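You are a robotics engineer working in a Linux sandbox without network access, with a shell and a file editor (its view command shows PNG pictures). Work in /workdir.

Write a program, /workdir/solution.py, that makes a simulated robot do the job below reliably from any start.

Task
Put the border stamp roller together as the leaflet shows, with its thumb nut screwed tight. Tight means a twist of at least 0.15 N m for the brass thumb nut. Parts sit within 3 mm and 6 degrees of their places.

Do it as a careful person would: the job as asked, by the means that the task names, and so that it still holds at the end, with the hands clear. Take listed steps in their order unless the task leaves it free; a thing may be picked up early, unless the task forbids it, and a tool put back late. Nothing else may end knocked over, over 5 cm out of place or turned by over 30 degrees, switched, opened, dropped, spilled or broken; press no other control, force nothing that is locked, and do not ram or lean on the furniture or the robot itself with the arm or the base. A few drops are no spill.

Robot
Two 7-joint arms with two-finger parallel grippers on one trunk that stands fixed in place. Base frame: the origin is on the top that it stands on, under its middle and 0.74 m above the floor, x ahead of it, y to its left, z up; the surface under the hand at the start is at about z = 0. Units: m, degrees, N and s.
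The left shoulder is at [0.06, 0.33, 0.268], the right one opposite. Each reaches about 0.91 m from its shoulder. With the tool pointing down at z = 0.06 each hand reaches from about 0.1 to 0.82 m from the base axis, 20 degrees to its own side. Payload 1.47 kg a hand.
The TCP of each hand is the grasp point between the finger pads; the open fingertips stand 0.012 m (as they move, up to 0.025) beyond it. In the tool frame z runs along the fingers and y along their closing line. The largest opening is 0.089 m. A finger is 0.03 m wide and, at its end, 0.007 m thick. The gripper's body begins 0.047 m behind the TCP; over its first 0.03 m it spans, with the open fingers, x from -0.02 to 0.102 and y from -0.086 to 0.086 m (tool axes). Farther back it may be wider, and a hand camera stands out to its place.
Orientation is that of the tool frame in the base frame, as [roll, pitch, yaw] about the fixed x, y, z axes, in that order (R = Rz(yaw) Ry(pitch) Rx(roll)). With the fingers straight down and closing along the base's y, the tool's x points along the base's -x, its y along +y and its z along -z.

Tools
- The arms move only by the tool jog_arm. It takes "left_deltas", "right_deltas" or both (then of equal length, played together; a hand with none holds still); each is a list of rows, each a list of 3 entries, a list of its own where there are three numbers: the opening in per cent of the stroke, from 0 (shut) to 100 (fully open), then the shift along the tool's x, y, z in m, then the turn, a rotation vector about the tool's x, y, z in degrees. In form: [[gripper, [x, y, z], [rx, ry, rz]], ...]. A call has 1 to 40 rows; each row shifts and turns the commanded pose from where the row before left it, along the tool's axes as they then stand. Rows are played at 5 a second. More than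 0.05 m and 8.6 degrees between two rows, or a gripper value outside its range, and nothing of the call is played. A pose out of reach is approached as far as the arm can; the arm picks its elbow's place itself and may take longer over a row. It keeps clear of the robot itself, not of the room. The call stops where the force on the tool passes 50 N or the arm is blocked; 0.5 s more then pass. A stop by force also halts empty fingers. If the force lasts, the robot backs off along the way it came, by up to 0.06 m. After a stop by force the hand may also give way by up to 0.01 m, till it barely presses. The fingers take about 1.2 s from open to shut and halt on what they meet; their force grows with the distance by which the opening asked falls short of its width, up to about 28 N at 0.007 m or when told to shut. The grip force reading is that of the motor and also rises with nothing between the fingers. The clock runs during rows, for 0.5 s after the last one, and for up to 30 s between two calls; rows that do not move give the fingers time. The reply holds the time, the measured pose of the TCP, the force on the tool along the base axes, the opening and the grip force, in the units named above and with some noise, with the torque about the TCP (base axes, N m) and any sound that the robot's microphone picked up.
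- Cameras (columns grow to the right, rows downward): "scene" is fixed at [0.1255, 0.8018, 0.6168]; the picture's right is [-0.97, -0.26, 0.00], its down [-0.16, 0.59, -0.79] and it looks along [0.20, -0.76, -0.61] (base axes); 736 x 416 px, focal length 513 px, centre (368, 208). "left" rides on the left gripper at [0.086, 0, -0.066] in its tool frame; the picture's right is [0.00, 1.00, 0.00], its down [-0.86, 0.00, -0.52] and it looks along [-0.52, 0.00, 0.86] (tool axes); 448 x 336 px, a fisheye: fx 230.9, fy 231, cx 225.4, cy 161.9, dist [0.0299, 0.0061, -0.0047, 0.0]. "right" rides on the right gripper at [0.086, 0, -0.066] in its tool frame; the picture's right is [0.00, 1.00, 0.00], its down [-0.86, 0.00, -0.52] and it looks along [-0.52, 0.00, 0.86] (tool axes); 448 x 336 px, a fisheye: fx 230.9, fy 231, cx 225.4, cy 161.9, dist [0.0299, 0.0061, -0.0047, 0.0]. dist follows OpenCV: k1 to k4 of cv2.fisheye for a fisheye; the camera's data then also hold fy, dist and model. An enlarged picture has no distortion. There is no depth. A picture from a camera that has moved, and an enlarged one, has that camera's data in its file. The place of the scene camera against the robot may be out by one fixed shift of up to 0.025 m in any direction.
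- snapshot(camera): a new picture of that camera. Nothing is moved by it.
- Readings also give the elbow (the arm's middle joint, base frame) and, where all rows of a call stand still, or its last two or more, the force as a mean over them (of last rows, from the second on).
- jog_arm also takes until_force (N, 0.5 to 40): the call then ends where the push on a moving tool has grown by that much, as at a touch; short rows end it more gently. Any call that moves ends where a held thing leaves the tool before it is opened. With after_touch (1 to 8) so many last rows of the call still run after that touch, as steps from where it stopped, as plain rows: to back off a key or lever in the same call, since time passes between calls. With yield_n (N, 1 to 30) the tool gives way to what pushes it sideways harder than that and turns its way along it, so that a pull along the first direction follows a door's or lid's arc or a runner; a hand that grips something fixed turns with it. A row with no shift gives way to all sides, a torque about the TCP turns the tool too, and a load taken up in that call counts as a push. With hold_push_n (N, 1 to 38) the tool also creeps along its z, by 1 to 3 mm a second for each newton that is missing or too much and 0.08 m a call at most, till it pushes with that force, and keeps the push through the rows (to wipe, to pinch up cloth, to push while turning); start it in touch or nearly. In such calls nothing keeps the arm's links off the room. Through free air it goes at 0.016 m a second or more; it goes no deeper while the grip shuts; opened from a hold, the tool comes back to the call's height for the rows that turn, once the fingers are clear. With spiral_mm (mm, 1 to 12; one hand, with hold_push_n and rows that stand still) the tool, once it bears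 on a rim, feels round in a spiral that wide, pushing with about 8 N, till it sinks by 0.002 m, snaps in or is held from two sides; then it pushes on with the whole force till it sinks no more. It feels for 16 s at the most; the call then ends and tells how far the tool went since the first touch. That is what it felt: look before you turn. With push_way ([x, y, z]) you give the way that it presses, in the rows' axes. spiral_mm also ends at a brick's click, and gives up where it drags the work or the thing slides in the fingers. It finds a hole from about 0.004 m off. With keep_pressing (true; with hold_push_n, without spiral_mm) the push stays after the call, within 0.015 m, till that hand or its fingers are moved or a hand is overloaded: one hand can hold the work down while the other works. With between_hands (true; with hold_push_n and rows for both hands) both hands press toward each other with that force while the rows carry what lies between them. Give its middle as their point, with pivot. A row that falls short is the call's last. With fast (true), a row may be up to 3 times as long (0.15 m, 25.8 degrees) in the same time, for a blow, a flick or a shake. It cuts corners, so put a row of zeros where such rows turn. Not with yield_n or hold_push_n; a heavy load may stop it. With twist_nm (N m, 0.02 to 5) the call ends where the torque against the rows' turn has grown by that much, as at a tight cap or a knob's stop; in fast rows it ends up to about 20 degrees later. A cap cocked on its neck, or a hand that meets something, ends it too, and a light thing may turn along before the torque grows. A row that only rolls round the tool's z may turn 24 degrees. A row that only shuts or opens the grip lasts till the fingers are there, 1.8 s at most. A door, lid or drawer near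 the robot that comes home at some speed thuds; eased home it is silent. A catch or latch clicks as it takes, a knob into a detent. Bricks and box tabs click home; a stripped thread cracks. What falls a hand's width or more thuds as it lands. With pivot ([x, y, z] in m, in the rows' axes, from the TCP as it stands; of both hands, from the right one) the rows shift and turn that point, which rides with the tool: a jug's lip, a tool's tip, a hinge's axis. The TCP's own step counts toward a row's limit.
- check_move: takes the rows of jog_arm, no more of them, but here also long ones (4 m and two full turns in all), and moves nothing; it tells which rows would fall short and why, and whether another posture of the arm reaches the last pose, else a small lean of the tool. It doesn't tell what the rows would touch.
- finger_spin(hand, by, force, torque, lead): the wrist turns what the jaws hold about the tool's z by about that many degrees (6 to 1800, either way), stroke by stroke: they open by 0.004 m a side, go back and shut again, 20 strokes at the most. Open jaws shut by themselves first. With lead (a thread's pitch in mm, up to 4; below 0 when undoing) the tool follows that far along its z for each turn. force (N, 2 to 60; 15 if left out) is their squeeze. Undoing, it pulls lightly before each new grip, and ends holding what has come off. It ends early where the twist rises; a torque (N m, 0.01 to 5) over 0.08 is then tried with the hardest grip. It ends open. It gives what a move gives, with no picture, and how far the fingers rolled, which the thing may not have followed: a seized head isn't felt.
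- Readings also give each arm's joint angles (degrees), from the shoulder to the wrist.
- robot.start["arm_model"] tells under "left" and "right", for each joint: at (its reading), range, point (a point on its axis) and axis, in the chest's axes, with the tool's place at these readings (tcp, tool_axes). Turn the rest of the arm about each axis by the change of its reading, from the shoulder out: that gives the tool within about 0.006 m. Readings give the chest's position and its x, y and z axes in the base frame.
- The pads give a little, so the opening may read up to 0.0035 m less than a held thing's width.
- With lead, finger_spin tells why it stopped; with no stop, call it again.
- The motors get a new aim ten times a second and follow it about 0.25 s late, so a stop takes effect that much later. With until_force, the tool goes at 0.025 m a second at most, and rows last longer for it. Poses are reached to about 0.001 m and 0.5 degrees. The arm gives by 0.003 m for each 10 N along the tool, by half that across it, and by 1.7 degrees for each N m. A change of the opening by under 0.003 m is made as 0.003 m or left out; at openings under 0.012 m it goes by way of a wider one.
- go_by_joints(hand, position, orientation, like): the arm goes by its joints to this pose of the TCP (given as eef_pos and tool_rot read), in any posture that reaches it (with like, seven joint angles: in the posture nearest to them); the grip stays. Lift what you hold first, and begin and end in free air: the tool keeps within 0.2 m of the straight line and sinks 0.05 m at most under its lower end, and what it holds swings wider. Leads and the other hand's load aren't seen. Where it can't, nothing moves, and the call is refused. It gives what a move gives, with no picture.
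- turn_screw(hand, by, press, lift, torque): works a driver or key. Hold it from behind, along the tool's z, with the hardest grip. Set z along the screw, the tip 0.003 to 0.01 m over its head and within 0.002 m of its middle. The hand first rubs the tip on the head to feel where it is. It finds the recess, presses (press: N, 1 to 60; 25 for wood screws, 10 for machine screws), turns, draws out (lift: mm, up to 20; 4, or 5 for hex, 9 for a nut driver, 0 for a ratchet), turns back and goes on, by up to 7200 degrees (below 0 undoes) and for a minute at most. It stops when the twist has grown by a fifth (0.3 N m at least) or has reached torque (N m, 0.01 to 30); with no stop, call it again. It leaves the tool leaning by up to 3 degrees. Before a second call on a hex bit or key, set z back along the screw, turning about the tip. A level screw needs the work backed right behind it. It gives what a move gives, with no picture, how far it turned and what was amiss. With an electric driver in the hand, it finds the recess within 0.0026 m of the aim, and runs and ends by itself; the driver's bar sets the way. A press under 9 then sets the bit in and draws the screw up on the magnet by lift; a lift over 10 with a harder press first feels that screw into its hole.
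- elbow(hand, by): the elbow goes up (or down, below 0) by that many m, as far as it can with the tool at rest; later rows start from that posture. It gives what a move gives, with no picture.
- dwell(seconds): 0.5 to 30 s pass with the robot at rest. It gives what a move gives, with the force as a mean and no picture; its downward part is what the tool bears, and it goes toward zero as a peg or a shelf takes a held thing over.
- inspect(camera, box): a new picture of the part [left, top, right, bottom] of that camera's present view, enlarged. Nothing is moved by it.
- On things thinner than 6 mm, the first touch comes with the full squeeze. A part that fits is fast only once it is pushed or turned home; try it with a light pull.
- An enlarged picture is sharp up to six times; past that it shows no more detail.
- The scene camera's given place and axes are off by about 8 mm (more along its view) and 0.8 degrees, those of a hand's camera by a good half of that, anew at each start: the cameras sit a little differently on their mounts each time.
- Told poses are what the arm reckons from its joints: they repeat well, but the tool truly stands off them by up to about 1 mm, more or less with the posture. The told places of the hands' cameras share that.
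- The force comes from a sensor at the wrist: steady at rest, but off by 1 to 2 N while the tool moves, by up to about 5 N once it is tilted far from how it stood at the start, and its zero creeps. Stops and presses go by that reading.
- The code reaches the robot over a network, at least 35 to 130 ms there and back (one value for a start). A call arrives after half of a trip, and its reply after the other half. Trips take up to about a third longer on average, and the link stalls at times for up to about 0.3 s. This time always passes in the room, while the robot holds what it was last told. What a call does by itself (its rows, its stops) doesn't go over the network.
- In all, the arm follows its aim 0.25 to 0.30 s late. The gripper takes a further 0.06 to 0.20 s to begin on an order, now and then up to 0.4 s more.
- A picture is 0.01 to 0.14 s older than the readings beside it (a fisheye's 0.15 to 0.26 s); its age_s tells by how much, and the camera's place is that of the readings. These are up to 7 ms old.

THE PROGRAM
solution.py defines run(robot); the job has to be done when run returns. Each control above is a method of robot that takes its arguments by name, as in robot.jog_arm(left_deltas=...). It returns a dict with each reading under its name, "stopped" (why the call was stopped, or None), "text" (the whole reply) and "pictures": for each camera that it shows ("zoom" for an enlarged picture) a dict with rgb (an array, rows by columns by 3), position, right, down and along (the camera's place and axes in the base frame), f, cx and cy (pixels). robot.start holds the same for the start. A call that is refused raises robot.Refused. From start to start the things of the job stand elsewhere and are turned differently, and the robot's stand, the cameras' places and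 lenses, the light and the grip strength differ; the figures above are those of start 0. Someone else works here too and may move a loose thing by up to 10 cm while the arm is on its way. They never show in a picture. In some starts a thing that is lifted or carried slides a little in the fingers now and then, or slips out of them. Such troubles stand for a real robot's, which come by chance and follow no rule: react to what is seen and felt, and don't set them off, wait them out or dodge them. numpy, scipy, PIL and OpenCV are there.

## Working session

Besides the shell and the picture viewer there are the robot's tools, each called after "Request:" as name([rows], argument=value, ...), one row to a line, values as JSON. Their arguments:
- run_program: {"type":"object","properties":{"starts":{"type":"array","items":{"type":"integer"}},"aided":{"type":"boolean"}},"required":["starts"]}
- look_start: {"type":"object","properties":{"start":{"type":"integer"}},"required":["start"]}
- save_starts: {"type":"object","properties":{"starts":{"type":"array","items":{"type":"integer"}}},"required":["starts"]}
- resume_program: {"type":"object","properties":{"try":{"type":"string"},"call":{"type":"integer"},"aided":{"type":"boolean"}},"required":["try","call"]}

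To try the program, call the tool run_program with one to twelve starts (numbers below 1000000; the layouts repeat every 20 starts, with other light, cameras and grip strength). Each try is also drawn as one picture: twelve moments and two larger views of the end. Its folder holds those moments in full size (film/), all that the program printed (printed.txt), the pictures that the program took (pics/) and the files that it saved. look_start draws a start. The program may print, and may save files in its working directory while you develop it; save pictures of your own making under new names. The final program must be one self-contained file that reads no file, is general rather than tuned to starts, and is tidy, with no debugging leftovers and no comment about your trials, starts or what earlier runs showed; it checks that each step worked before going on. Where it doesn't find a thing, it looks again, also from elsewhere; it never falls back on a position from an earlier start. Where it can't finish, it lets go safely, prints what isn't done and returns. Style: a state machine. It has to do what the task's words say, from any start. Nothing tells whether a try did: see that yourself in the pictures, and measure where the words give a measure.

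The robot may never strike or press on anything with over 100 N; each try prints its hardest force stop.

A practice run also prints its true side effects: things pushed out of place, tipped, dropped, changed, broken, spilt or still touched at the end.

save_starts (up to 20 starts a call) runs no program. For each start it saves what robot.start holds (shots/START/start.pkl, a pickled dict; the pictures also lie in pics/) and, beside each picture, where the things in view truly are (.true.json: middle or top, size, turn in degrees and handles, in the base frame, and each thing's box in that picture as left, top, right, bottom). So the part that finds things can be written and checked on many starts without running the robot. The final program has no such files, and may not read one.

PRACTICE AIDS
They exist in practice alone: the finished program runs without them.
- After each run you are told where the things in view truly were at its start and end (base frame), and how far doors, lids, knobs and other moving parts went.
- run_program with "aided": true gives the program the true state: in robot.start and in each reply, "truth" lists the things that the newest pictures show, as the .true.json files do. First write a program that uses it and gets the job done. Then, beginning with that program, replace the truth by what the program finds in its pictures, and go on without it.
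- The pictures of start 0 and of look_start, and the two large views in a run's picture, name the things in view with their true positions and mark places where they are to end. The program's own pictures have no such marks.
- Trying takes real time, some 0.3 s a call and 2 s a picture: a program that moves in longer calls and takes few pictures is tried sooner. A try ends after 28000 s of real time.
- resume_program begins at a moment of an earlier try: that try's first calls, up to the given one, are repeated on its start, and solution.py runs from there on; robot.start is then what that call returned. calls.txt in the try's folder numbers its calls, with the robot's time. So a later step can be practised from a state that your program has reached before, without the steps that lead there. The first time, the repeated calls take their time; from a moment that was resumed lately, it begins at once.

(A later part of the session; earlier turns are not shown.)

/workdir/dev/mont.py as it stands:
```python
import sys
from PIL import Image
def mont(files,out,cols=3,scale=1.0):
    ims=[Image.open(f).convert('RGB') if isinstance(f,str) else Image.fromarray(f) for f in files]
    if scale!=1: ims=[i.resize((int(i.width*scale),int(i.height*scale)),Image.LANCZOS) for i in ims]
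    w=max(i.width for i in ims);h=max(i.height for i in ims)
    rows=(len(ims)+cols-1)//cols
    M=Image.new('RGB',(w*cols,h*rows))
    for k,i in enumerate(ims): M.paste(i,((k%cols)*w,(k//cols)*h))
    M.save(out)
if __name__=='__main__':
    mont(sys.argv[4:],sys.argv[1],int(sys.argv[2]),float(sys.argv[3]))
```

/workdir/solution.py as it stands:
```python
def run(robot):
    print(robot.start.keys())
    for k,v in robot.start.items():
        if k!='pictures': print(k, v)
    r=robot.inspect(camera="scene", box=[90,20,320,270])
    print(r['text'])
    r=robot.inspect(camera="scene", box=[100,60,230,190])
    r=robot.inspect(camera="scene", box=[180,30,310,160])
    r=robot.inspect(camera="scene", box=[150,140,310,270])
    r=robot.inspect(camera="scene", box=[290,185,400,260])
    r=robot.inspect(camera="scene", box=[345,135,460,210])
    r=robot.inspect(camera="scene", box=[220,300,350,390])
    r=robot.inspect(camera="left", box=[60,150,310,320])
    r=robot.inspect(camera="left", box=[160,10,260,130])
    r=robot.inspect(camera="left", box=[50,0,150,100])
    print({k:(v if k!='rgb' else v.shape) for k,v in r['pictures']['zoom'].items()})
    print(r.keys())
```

View /workdir/dev/a.png

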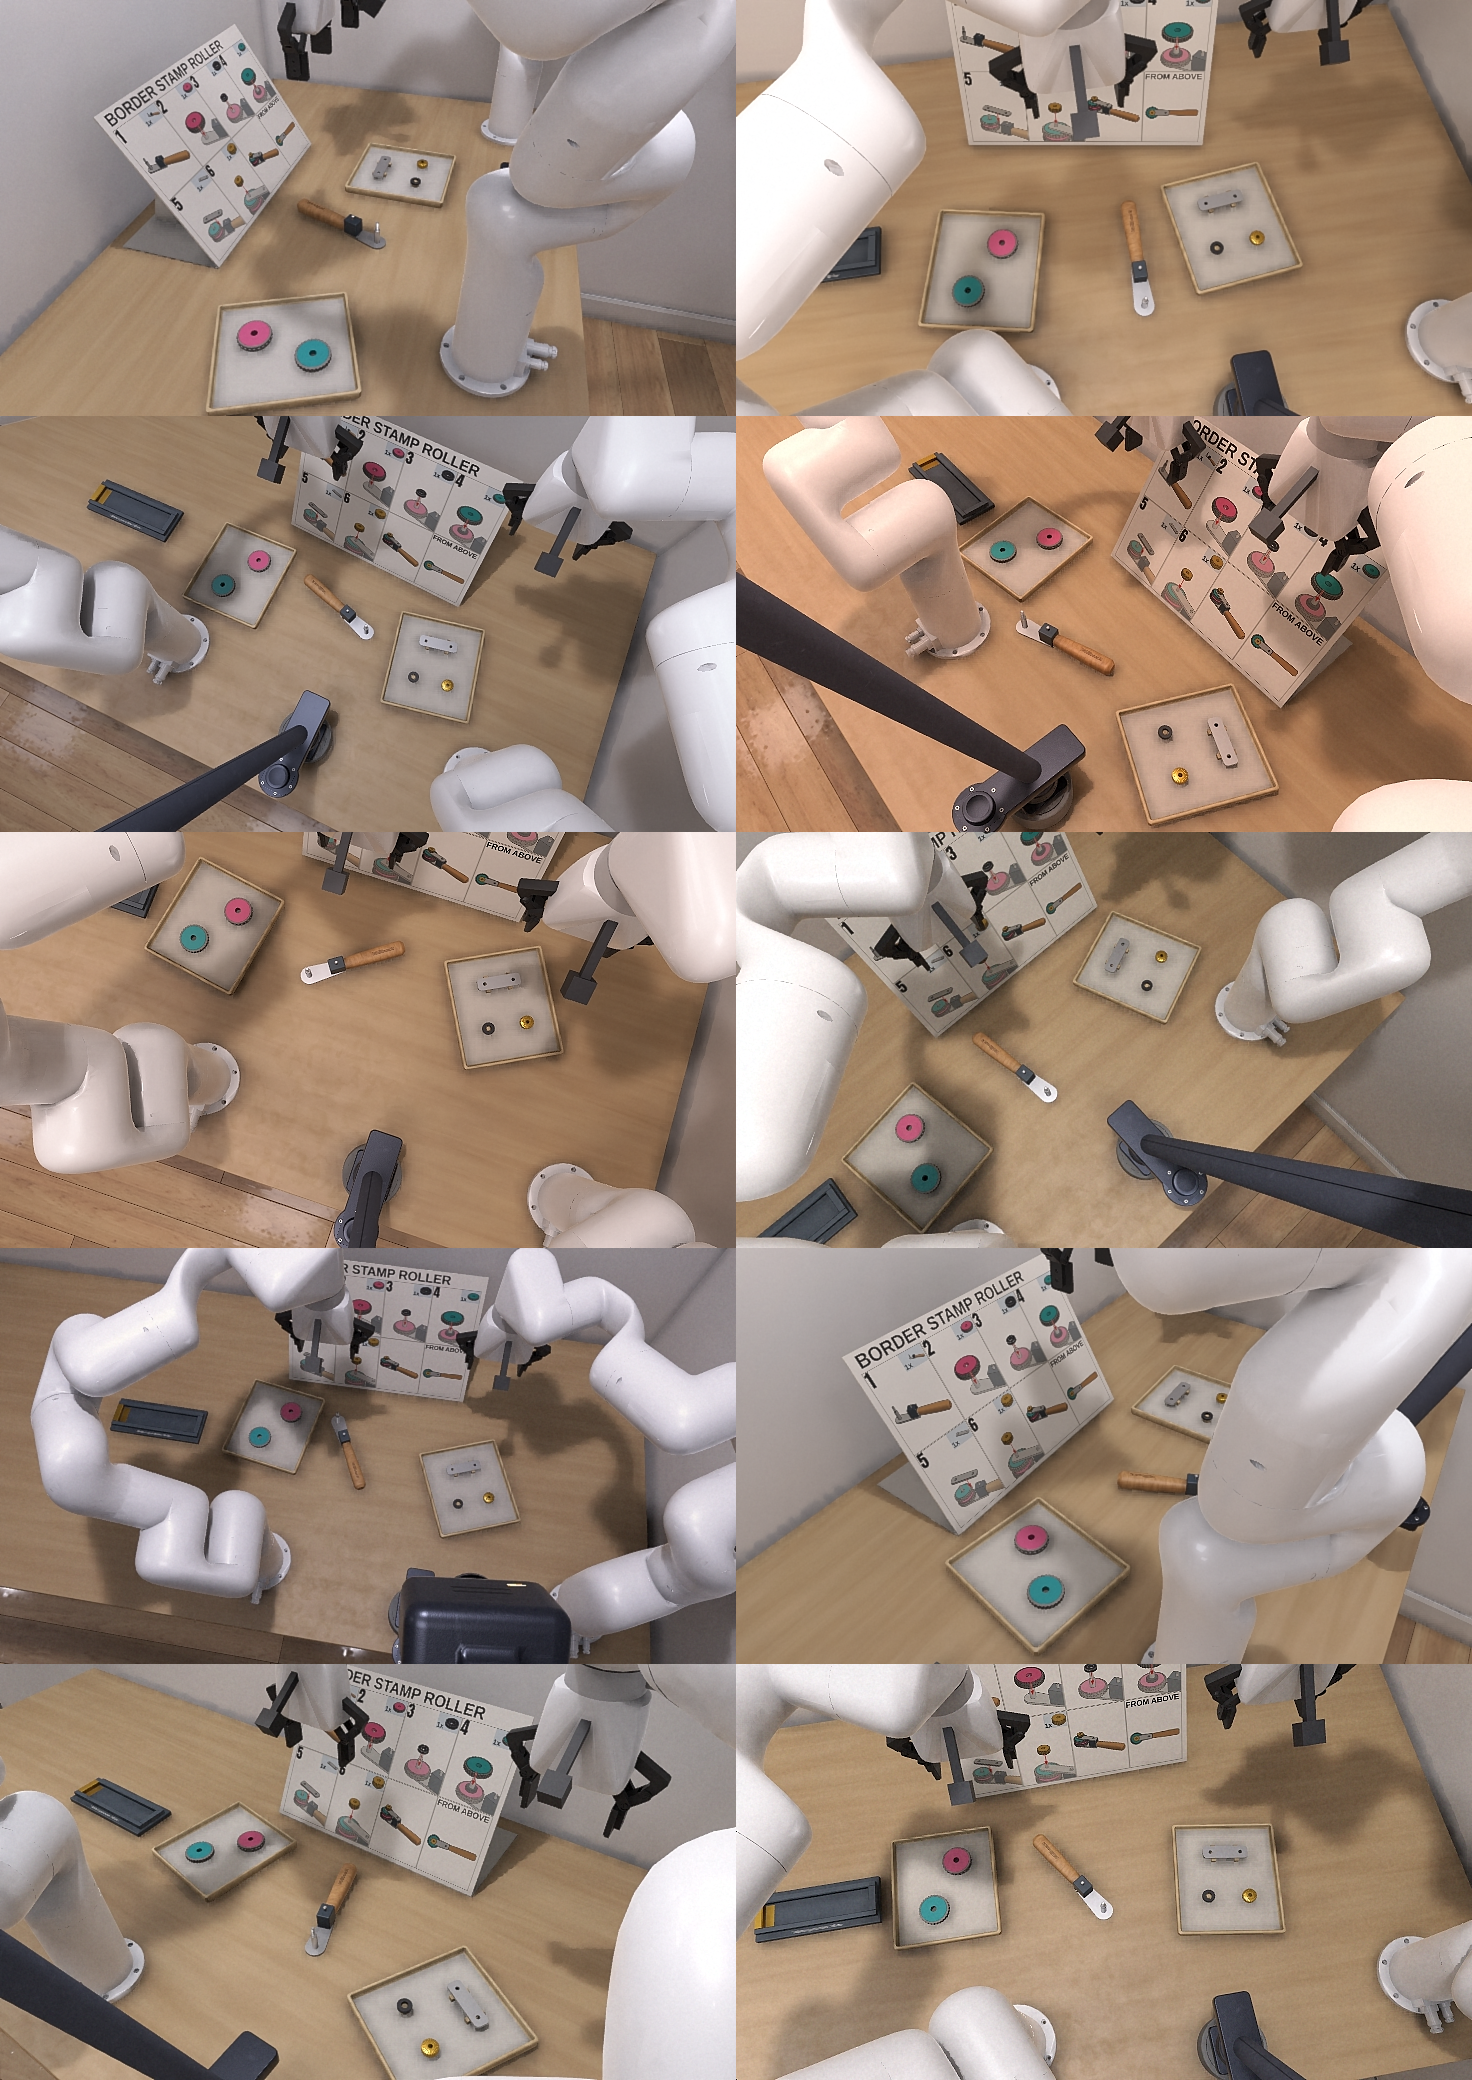

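View /workdir/dev/b.png

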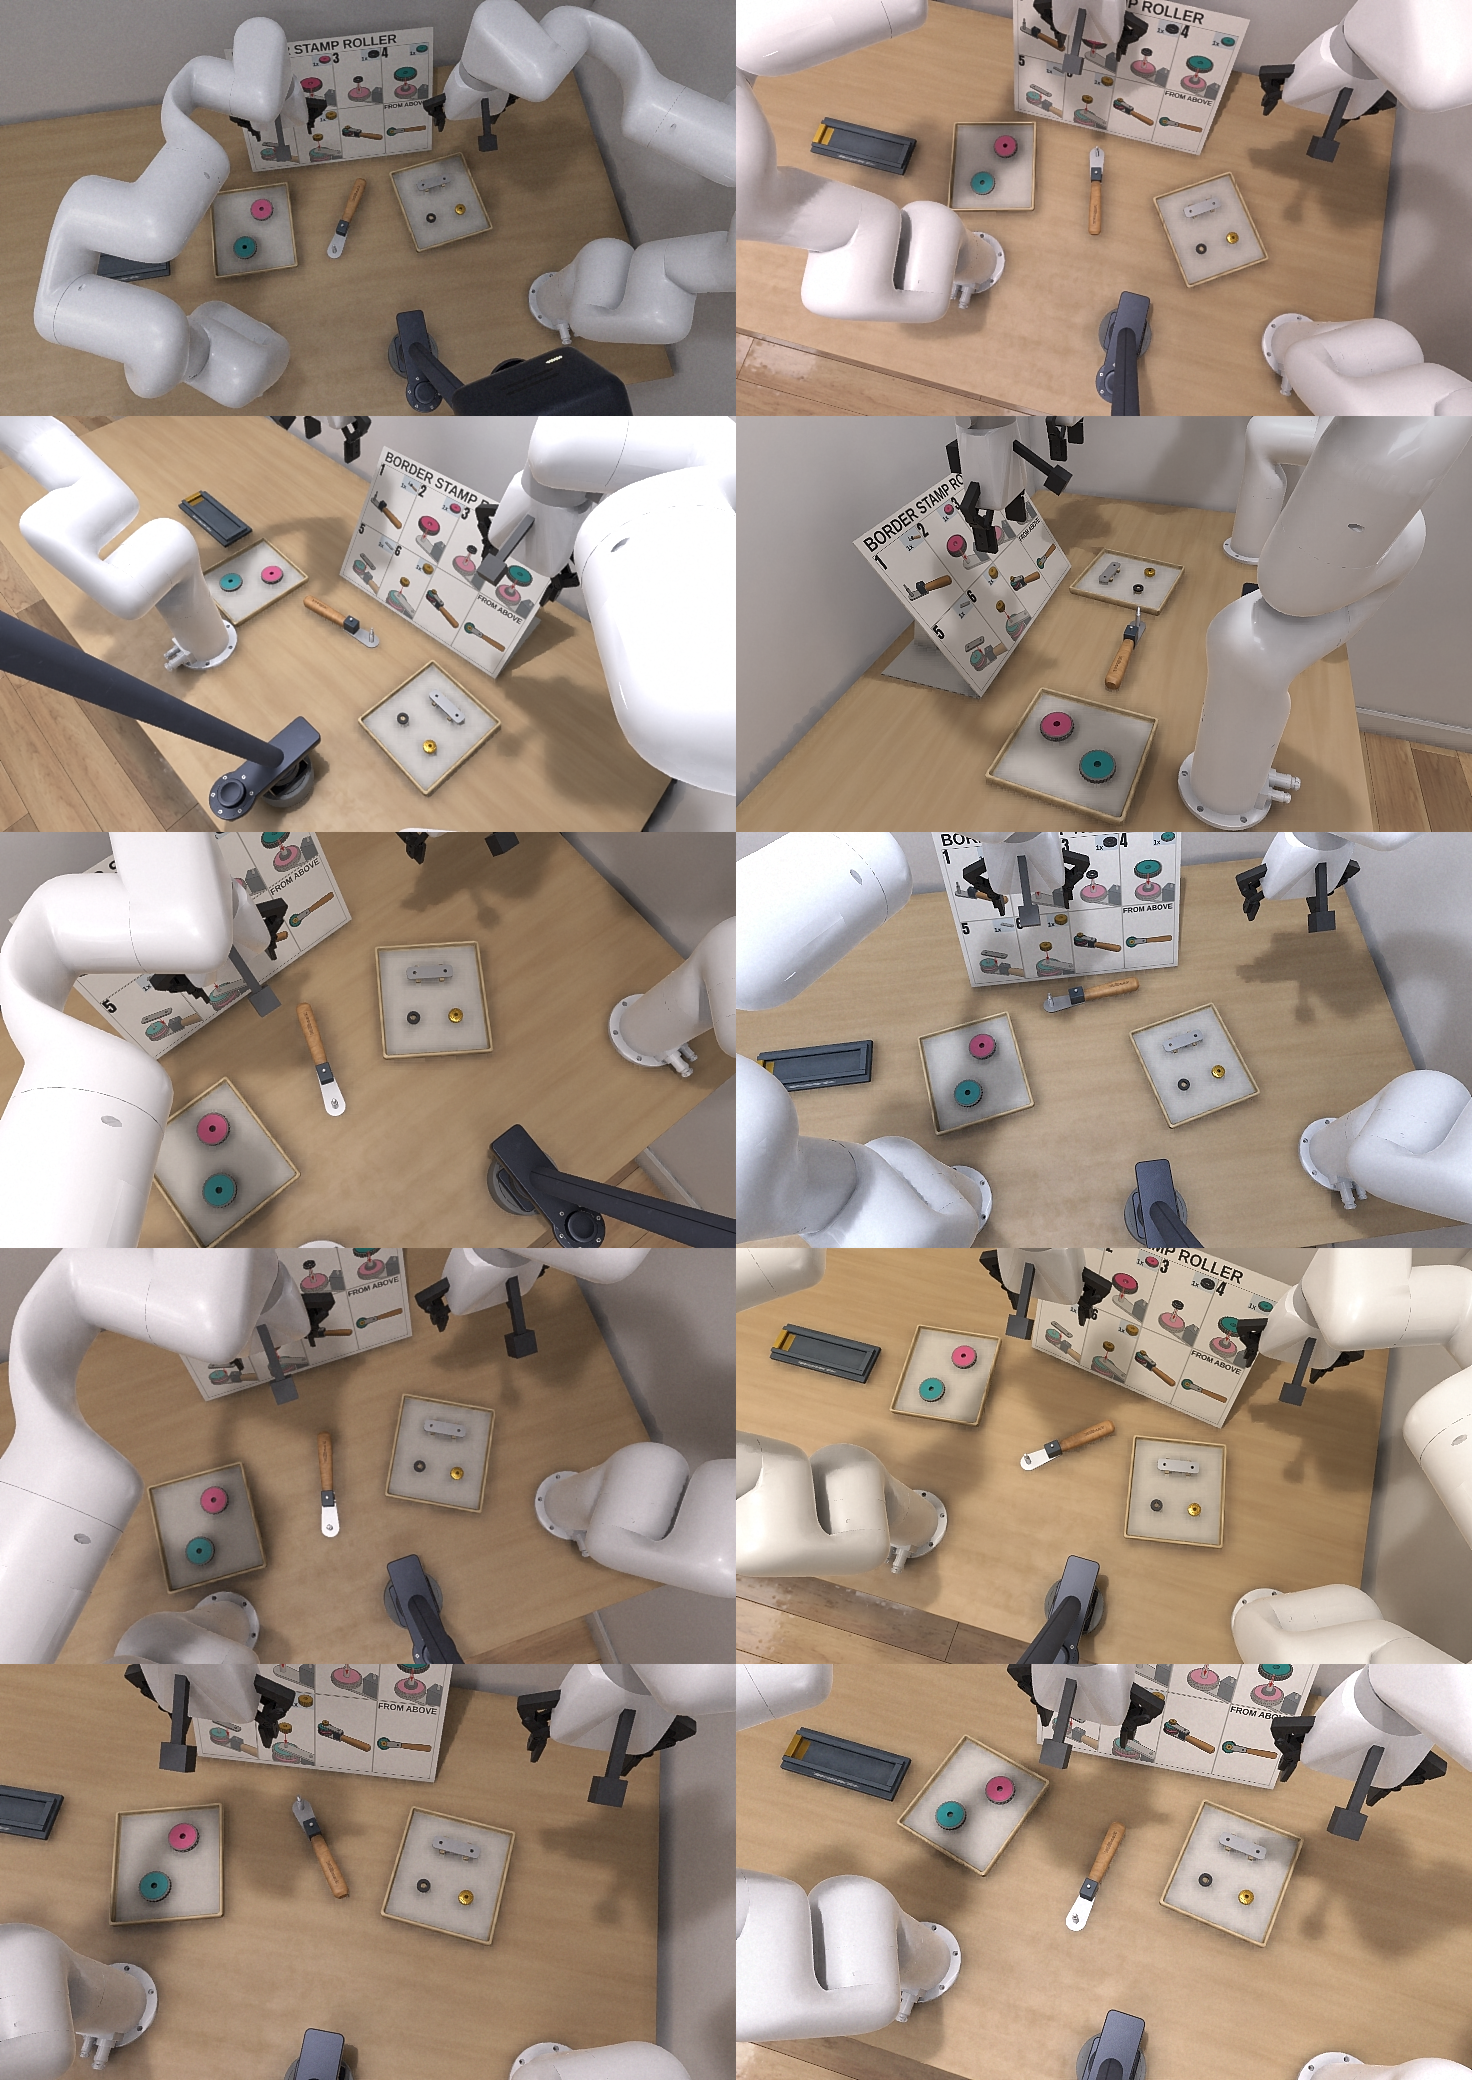

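```bash
cd /workdir; cat > dev/x_lib.py <<'EOF'
import pickle, time
import numpy as np
from scipy.spatial.transform import Rotation as Rot

def down(yaw):
    """tool pointing down; yaw = heading of the camera's view (0: looks along +x)"""
    return Rot.from_euler('xyz',[180,0,180+yaw],degrees=True).as_matrix()

class Arm:
    def __init__(s,robot,side):
        s.r=robot; s.side=side; s.last=robot.start; s.grip=100.
    def pose(s):
        return np.array(s.last[s.side+'_eef_pos'],float), Rot.from_euler('xyz',s.last[s.side+'_tool_rot'],degrees=True).as_matrix()
    def rows(s,p,R,step=0.04,turn=8.):
        p0,R0=s.pose(); p=np.array(p,float)
        rv=Rot.from_matrix(R0.T@R).as_rotvec()
        n=int(max(1,np.ceil(np.linalg.norm(p-p0)/step),np.ceil(np.degrees(np.linalg.norm(rv))/turn)))
        out=[];Rk=R0
        for k in range(n):
            out.append([s.grip,(Rk.T@(p-p0)/n).tolist(),np.degrees(rv/n).tolist()])
            Rk=Rk@Rot.from_rotvec(rv/n).as_matrix()
        return out
    def jog(s,rows,**k):
        s.last=s.r.jog_arm(**{s.side+'_deltas':rows},**k); return s.last
    def move(s,p,R=None,step=0.04,**k):
        if R is None: R=s.pose()[1]
        t=time.time()
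        r=s.jog(s.rows(p,R,step),**k)
        q,Q=s.pose()
        print(s.side,'move',np.round(p,4),'err mm',np.round((q-p)*1e3,1),'deg',np.round(np.degrees(Rot.from_matrix(R.T@Q).as_rotvec()),2),r['stopped'],'t',r['time_s'],'F',r[s.side+'_contact_force'],r[s.side+'_joint angles'],list(r['pictures'].keys()),round(time.time()-t,1))
        return r
    def hand(s,g):
        s.grip=g; r=s.jog([[g,[0,0,0],[0,0,0]]]); print(s.side,'grip',g,r[s.side+'_gripper_width'],r[s.side+'_gripper_force'],r['time_s']); return r
    def zoom(s,box):
        r=s.r.inspect(camera=s.side,box=[int(b) for b in box]); return r['pictures']['zoom']
    def pix(s,P):
        p,R=s.pose()
        c=p+R@np.array([0.0867,0,-0.0653]); A=R@np.array([[0,1,0],[-.856,0,-.517],[-.517,0,.856]]).T
        v=A.T@(np.array(P)-c); th=np.arctan2(np.hypot(v[0],v[1]),v[2]); d=v[:2]/max(1e-9,np.hypot(v[0],v[1]))
        return np.array([225.4,161.9])+231*th*(1+.03*th*th)*d
    def look(s,P,half):
        u=s.pix(P); return s.zoom([max(0,u[0]-half),max(0,u[1]-half),min(448,u[0]+half),min(336,u[1]+half)])
def truth(robot):
    return {t['name']:t for t in robot.start['truth']}
EOF
cat > dev/x1.py <<'EOF'
def run(robot):
    T=truth(robot)
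    L=Arm(robot,'left'); R=Arm(robot,'right')
    D=[]
    def rec(a,tag,z): D.append((tag,a.side,a.pose(),a.last[a.side+'_gripper_width'],z))
    w=np.array(T['pink stamp wheel']['centre'])
    R.move([0.3,-0.3,0.25],down(0))
    r=L.move([w[0],w[1],0.12],down(0)); print(r['text'])
    s=robot.snapshot(camera='left'); print(s['text']); rec(L,'fish',s['pictures']['left'])
    rec(L,'fing',L.zoom([60,150,390,336]))
    rec(L,'fingl',L.zoom([90,190,200,300]))
    rec(L,'fingr',L.zoom([280,190,390,300]))
    for yaw in (0,-60,-120,60):
        L.move([w[0],w[1],0.09],down(yaw))
        rec(L,'pink',L.look(w,55))
    L.move([w[0],w[1],0.06],down(0))
    rec(L,'pink',L.look(w,65))
    L.move([w[0]+0.06,w[1],0.06],down(0))
    rec(L,'pink',L.look(w,75))
    h=T['roller handle']; c=np.array(h['centre']); a=np.radians(h['yaw']); d=np.array([np.cos(a),np.sin(a),0])
    ax=c-0.081*d
    L.move([w[0],w[1],0.15],down(0))
    L.move([ax[0]+0.03,ax[1],0.12],down(h['yaw']))
    rec(L,'handle',L.look(ax+0.025*d,70))
    L.move([ax[0],ax[1],0.09],down(h['yaw']))
    rec(L,'handle',L.look(ax+0.025*d,60))
    L.move([ax[0],ax[1],0.09],down(h['yaw']-90))
    rec(L,'handle',L.look(ax+0.025*d,80))
    rec(L,'axle',L.look(ax,38))
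    L.move([0.3,0.3,0.25],down(0))
    for n,yaw,half in (('black spacer',0,38),('brass thumb nut',0,38),('steel side plate',90,60)):
        p=np.array(T[n]['centre'])
        R.move([p[0],p[1],0.08],down(yaw))
        rec(R,n,R.look(p,half))
    pickle.dump(D,open('x1.pkl','wb'))
EOF
cat dev/x_lib.py dev/x1.py > solution.py
```

```text
(no output)
```

Request:
run_program(starts=[0], aided=true)

```text
start 0: the program ran to its end; ended at 33 s after 33 calls; force stops 0; side effects: none; picture: runs/003_start0/film.png
truly, at the start (base frame, m): roller handle middle [0.343, 0.107, 0.025], turned -19.0 degrees; pink stamp wheel middle [0.386, 0.385, 0.012], turned -67.0 degrees; black spacer middle [0.232, -0.051, 0.017], turned -91.0 degrees; teal stamp wheel middle [0.293, 0.395, 0.011], turned -67.0 degrees; steel side plate middle [0.311, -0.088, 0.016], turned -91.0 degrees; brass thumb nut middle [0.23, -0.121, 0.013], turned -91.0 degrees; roller fittings tray middle [0.266, -0.087, 0.009], turned -91.0 degrees; roller leaflet middle [0.597, 0.052, 0.133], turned -92.0 degrees; stamp wheel tray middle [0.338, 0.392, 0.008], turned -67.0 degrees
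truly, at the end (base frame, m): roller handle middle [0.343, 0.107, 0.025], turned -19.0 degrees; pink stamp wheel middle [0.386, 0.385, 0.012], turned -67.0 degrees; black spacer middle [0.232, -0.051, 0.017], turned -91.0 degrees; teal stamp wheel middle [0.293, 0.395, 0.011], turned -67.0 degrees; steel side plate middle [0.311, -0.088, 0.016], turned -91.0 degrees; brass thumb nut middle [0.23, -0.121, 0.013], turned -91.0 degrees; roller fittings tray middle [0.266, -0.087, 0.009], turned -91.0 degrees; stamp wheel tray middle [0.338, 0.392, 0.008], turned -67.0 degrees; roller leaflet middle [0.597, 0.052, 0.133], turned -92.0 degrees; iron type holder middle [0.34, 0.64, 0.011], turned -90.0 degrees
[0.0, 1.0, 0.0], [0.0, 0.0, 1.0]]
hardest press of base, trunk or arm so far: 38 N
stops so far: 1
taken
left move [0.386 0.385 0.09 ] err mm [ 0.9 -0.1  0.6] deg [ 0.   0.1 -0. ] None t 5.7 F [-0.2, 0.0, 0.3] [50.0, -24.4, -62.6, 153.9, -32.6, 42.8, -165.2] [] 0.3
left move [0.386 0.385 0.09 ] err mm [ 0.  -0.6 -0.3] deg [ -0.13  -0.18 -16.5 ] None t 7.9 F [0.3, -0.3, 0.2] [84.0, -115.9, -71.2, 148.0, -89.2, 121.4, -175.8] [] 0.7
left move [0.386 0.385 0.09 ] err mm [ 0.3 -1.5  0.5] deg [ -0.25   0.2  -76.5 ] None t 8.9 F [-0.2, 0.0, 0.5] [84.4, -115.4, -71.0, 147.9, -88.9, 121.4, -175.3] [] 0.3
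left move [0.386 0.385 0.09 ] err mm [-0.7 -0.1 -0.1] deg [-0.5  0.1  0. ] None t 12.2 F [-0.3, 0.3, 0.3] [77.0, -90.4, -76.6, 148.0, -78.5, 97.8, -74.3] [] 0.9
left move [0.386 0.385 0.06 ] err mm [ 0.3 -0.2  0.8] deg [-0.  -0.   0.3] None t 14.6 F [-0.3, -0.1, 0.4] [76.4, -94.4, -81.7, 149.2, -85.1, 98.1, -134.7] [] 0.6
left move [0.446 0.385 0.06 ] err mm [0.7 0.5 0. ] deg [-0.   0.2  0.1] None t 15.7 F [0.1, 0.6, 0.0] [87.6, -93.8, -82.4, 137.5, -86.9, 98.1, -135.0] [] 0.3
left move [0.386 0.385 0.15 ] err mm [-1.9 -0.2 -0.2] deg [-0.1 -0.7 -0.4] None t 17.1 F [-0.1, 0.0, 0.3] [80.1, -92.0, -65.4, 144.9, -71.2, 105.1, -132.5] [] 0.4
left move [0.2964 0.1334 0.12  ] err mm [-0.7 -0.2  1.3] deg [0.1 0.3 0.1] None t 19.1 F [0.2, 0.4, -0.1] [119.6, -80.5, -70.3, 151.2, -67.9, 90.9, -106.5] [] 0.6
left move [0.2664 0.1334 0.09  ] err mm [-0.2  0.2 -0.4] deg [0.3 0.2 0.1] None t 20.2 F [0.5, 0.0, 0.2] [118.3, -81.3, -74.6, 157.3, -72.3, 87.6, -102.7] [] 0.3
left move [0.2664 0.1334 0.09  ] err mm [-0.5 -0.3  0.1] deg [ -0.31  -0.07 -10.9 ] None t 23.3 F [0.0, -0.3, 0.3] [129.1, -115.5, -71.8, 156.3, -84.8, 120.4, -175.6] [] 1.0
left move [0.3  0.3  0.25] err mm [-0.3 -0.2  1. ] deg [-0.3 -0.2 -0.1] None t 26.8 F [-0.4, 0.0, -0.4] [92.8, -88.8, -42.3, 145.6, -47.6, 113.8, -111.6] [] 0.9
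right move [ 0.232 -0.051  0.08 ] err mm [-0.4 -0.4 -0.7] deg [ 0.2 -0.1 -0.1] None t 29.0 F [-0.2, 0.2, -0.4] [42.7, -11.6, 16.6, 156.9, 5.5, 34.4, -125.7] [] 0.8
right move [ 0.23  -0.121  0.08 ] err mm [ 0.7  1.1 -0.1] deg [-0.4  0.1  0.1] None t 30.3 F [0.0, 0.0, -0.4] [42.0, -24.3, 10.4, 167.8, 7.8, 36.1, -134.7] [] 0.3
right move [ 0.311 -0.088  0.08 ] err mm [-26.8 -12.1   0.7] deg [ 0.43  0.33 31.6 ] stopped in row 10 (right hand): the arm was blocked; the commanded pose is now the measured one t 32.9 F [-0.4, 0.2, -0.4] [90.4, -17.8, -47.5, 157.2, -22.8, 37.2, -175.6] [] 0.7
```

```bash
cd /workdir; head -c 2500 runs/003_start0/printed.txt; tail -3 runs/003_start0/calls.txt; ls runs/003_start0 runs/003_start0/pics; python3 - <<'EOF'
import pickle,sys
sys.path.insert(0,'dev')
from mont import mont
D=pickle.load(open('runs/003_start0/x1.pkl','rb'))
for d in D: print(d[0],{k:v for k,v in d[4].items() if k in('f','cx','cy','age_s')},d[4]['rgb'].shape)
mont([d[4]['rgb'] for d in D[:10]],'dev/a.png',4)
mont([d[4]['rgb'] for d in D[10:]],'dev/b.png',4)
EOF
```

```text
right move [ 0.3  -0.3   0.25] err mm [ 63.8 158.8  62.7] deg [ 0.3  0.1 -0.3] stopped in row 2 (right hand): the arm was blocked (forearm on something outside); the commanded pose is now the measured one t 1.8 F [-0.2, 0.0, -0.2] [32.4, -23.4, -0.3, 125.8, -0.4, 77.8, -148.1] [] 0.5
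left move [0.386 0.385 0.12 ] err mm [-0.2  0.1  0. ] deg [0.1 0.  0.1] None t 4.3 F [0.1, 0.1, 0.5] [46.5, -30.1, -57.2, 152.2, -33.1, 50.3, -164.2] [] 0.7
time_s: 4.3
left_eef_pos: [0.3858, 0.3851, 0.12]
left_tool_rot: [-179.9, 0.0, 179.9]
left_contact_force: [0.1, 0.1, 0.5]
left_ft_torque: [-0.03, 0.02, 0.0]
left_gripper_width: 0.0889
left_gripper_force: 0.0
left_joint angles: [46.5, -30.1, -57.2, 152.2, -33.1, 50.3, -164.2]
left_elbow: [0.008, 0.4492, 0.5361]
right_eef_pos: [0.3638, -0.1413, 0.3127]
right_tool_rot: [-179.7, -0.1, -179.8]
right_contact_force: [0.1, -0.2, -0.3]
right_ft_torque: [0.02, 0.01, 0.0]
right_gripper_width: 0.0889
right_gripper_force: 0.0
right_joint angles: [32.5, -23.4, -0.4, 125.9, -0.4, 77.8, -148.0]
right_elbow: [0.0021, -0.3668, 0.558]
left joints allow a turn about the tool's z of: [30.0, -360.0]
chest position: [-0.0001, 0.0002, 0.268]
chest axes: [[1.0, 0.0, 0.0], [0.0, 1.0, 0.0], [0.0, 0.0, 1.0]]
hardest press of base, trunk or arm so far: 38 N
stops so far: 1
taken
left move [0.386 0.385 0.09 ] err mm [ 0.9 -0.1  0.6] deg [ 0.   0.1 -0. ] None t 5.7 F [-0.2, 0.0, 0.3] [50.0, -24.4, -62.6, 153.9, -32.6, 42.8, -165.2] [] 0.3
left move [0.386 0.385 0.09 ] err mm [ 0.  -0.6 -0.3] deg [ -0.13  -0.18 -16.5 ] None t 7.9 F [0.3, -0.3, 0.2] [84.0, -115.9, -71.2, 148.0, -89.2, 121.4, -175.8] [] 0.7
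left move [0.386 0.385 0.09 ] err mm [ 0.3 -1.5  0.5] deg [ -0.25   0.2  -76.5 ] None t 8.9 F [-0.2, 0.0, 0.5] [84.4, -115.4, -71.0, 147.9, -88.9, 121.4, -175.3] [] 0.3
left move [0.386 0.385 0.09 ] err mm [-0.7 -0.1 -0.1] deg [-0.5  0.1  0. ] None t 12.2 F [-0.3, 0.3, 0.3] [77.0, -90.4, -76.6, 148.0, -78.5, 97.8, -74.3] [] 0.9
left move [0.386 0.385 0.06 ] err mm [ 0.3 -0.2  0.8] deg [-0.  -0.   0.3] None t 14.6 F [-0.3, -0.1, 0.4] [76.4, -94.4, -81.7, 149.2, -85.1, 98.1, -134.7] [] 0.6
left move [0.446 0.385 0.06 ] err mm [0.7 0.5 0. ] deg [-0.   0.2  0.1] None t 15.7 F [0.1, 0.6, 0.0] [87.6, -93.8, -82.4, 137.5, -86.9, 98.1, -135.0] [] 0.3
left move [0.386 0.385 0.15 ] err mm [-1.9 -0.2 -0.2] deg [-0.1 -0.7 -0.4] None t 17.1 F [-0.1, 0.0, 0.3] [80.1, -92.0, -65.4, 144.9, -71.2, 105.1, -132.5] [] 0.4
left move [0.2964 0.1334 0.12  ] err mm [-0.7 -0.2  31 30.4 s inspect
32 32.9 s jog_arm
33 33.0 s inspect
runs/003_start0:
calls.txt
film
film.png
pics
printed.txt
solution.py
x1.pkl

runs/003_start0/pics:
000_left.json
000_left.png
000_right.json
000_right.png
000_scene.json
000_scene.png
003_left.json
003_left.png
004_zoom.json
004_zoom.png
005_zoom.json
005_zoom.png
006_zoom.json
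006_zoom.png
009_zoom.json
009_zoom.png
011_zoom.json
011_zoom.png
013_zoom.json
013_zoom.png
016_zoom.json
016_zoom.png
018_zoom.json
018_zoom.png
020_zoom.json
020_zoom.png
024_zoom.json
024_zoom.png
026_zoom.json
026_zoom.png
028_zoom.json
028_zoom.png
029_zoom.json
029_zoom.png
033_zoom.json
033_zoom.png
035_zoom.json
035_zoom.png
038_zoom.json
038_zoom.png
fish {'f': 230.9, 'cx': 225.4, 'cy': 161.9, 'age_s': 0.217} (336, 448, 3)
fing {'f': 205.9, 'cx': 224.6, 'cy': 111.8, 'age_s': 0.247} (448, 448, 3)
fingl {'f': 697.5, 'cx': 524.1, 'cy': -85.7, 'age_s': 0.224} (448, 448, 3)
fingr {'f': 607.5, 'cx': -147.1, 'cy': -63.4, 'age_s': 0.22} (448, 448, 3)
pink {'f': 906.9, 'cx': 225.5, 'cy': 231.7, 'age_s': 0.217} (448, 448, 3)
pink {'f': 906.9, 'cx': 225.5, 'cy': 227.7, 'age_s': 0.242} (448, 448, 3)
pink {'f': 906.9, 'cx': 221.0, 'cy': 231.7, 'age_s': 0.215} (448, 448, 3)
pink {'f': 906.9, 'cx': 233.7, 'cy': 223.6, 'age_s': 0.241} (448, 448, 3)
pink {'f': 739.8, 'cx': 225.2, 'cy': 138.2, 'age_s': 0.237} (448, 448, 3)
pink {'f': 578.7, 'cx': 228.4, 'cy': 444.9, 'age_s': 0.22} (448, 448, 3)
handle {'f': 685.8, 'cx': 265.8, 'cy': 274.1, 'age_s': 0.242} (448, 448, 3)
handle {'f': 795.8, 'cx': 225.3, 'cy': 75.6, 'age_s': 0.248} (448, 448, 3)
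handle {'f': 571.5, 'cx': 121.2, 'cy': 181.1, 'age_s': 0.223} (448, 448, 3)
axle {'f': 1331.5, 'cx': 226.4, 'cy': 169.5, 'age_s': 0.233} (448, 448, 3)
black spacer {'f': 1329.4, 'cx': 220.1, 'cy': 151.8, 'age_s': 0.197} (448, 448, 3)
brass thumb nut {'f': 1333.7, 'cx': 238.4, 'cy': 181.1, 'age_s': 0.2} (448, 448, 3)
steel side plate {'f': 790.5, 'cx': 310.7, 'cy': 81.5, 'age_s': 0.202} (448, 448, 3)
```

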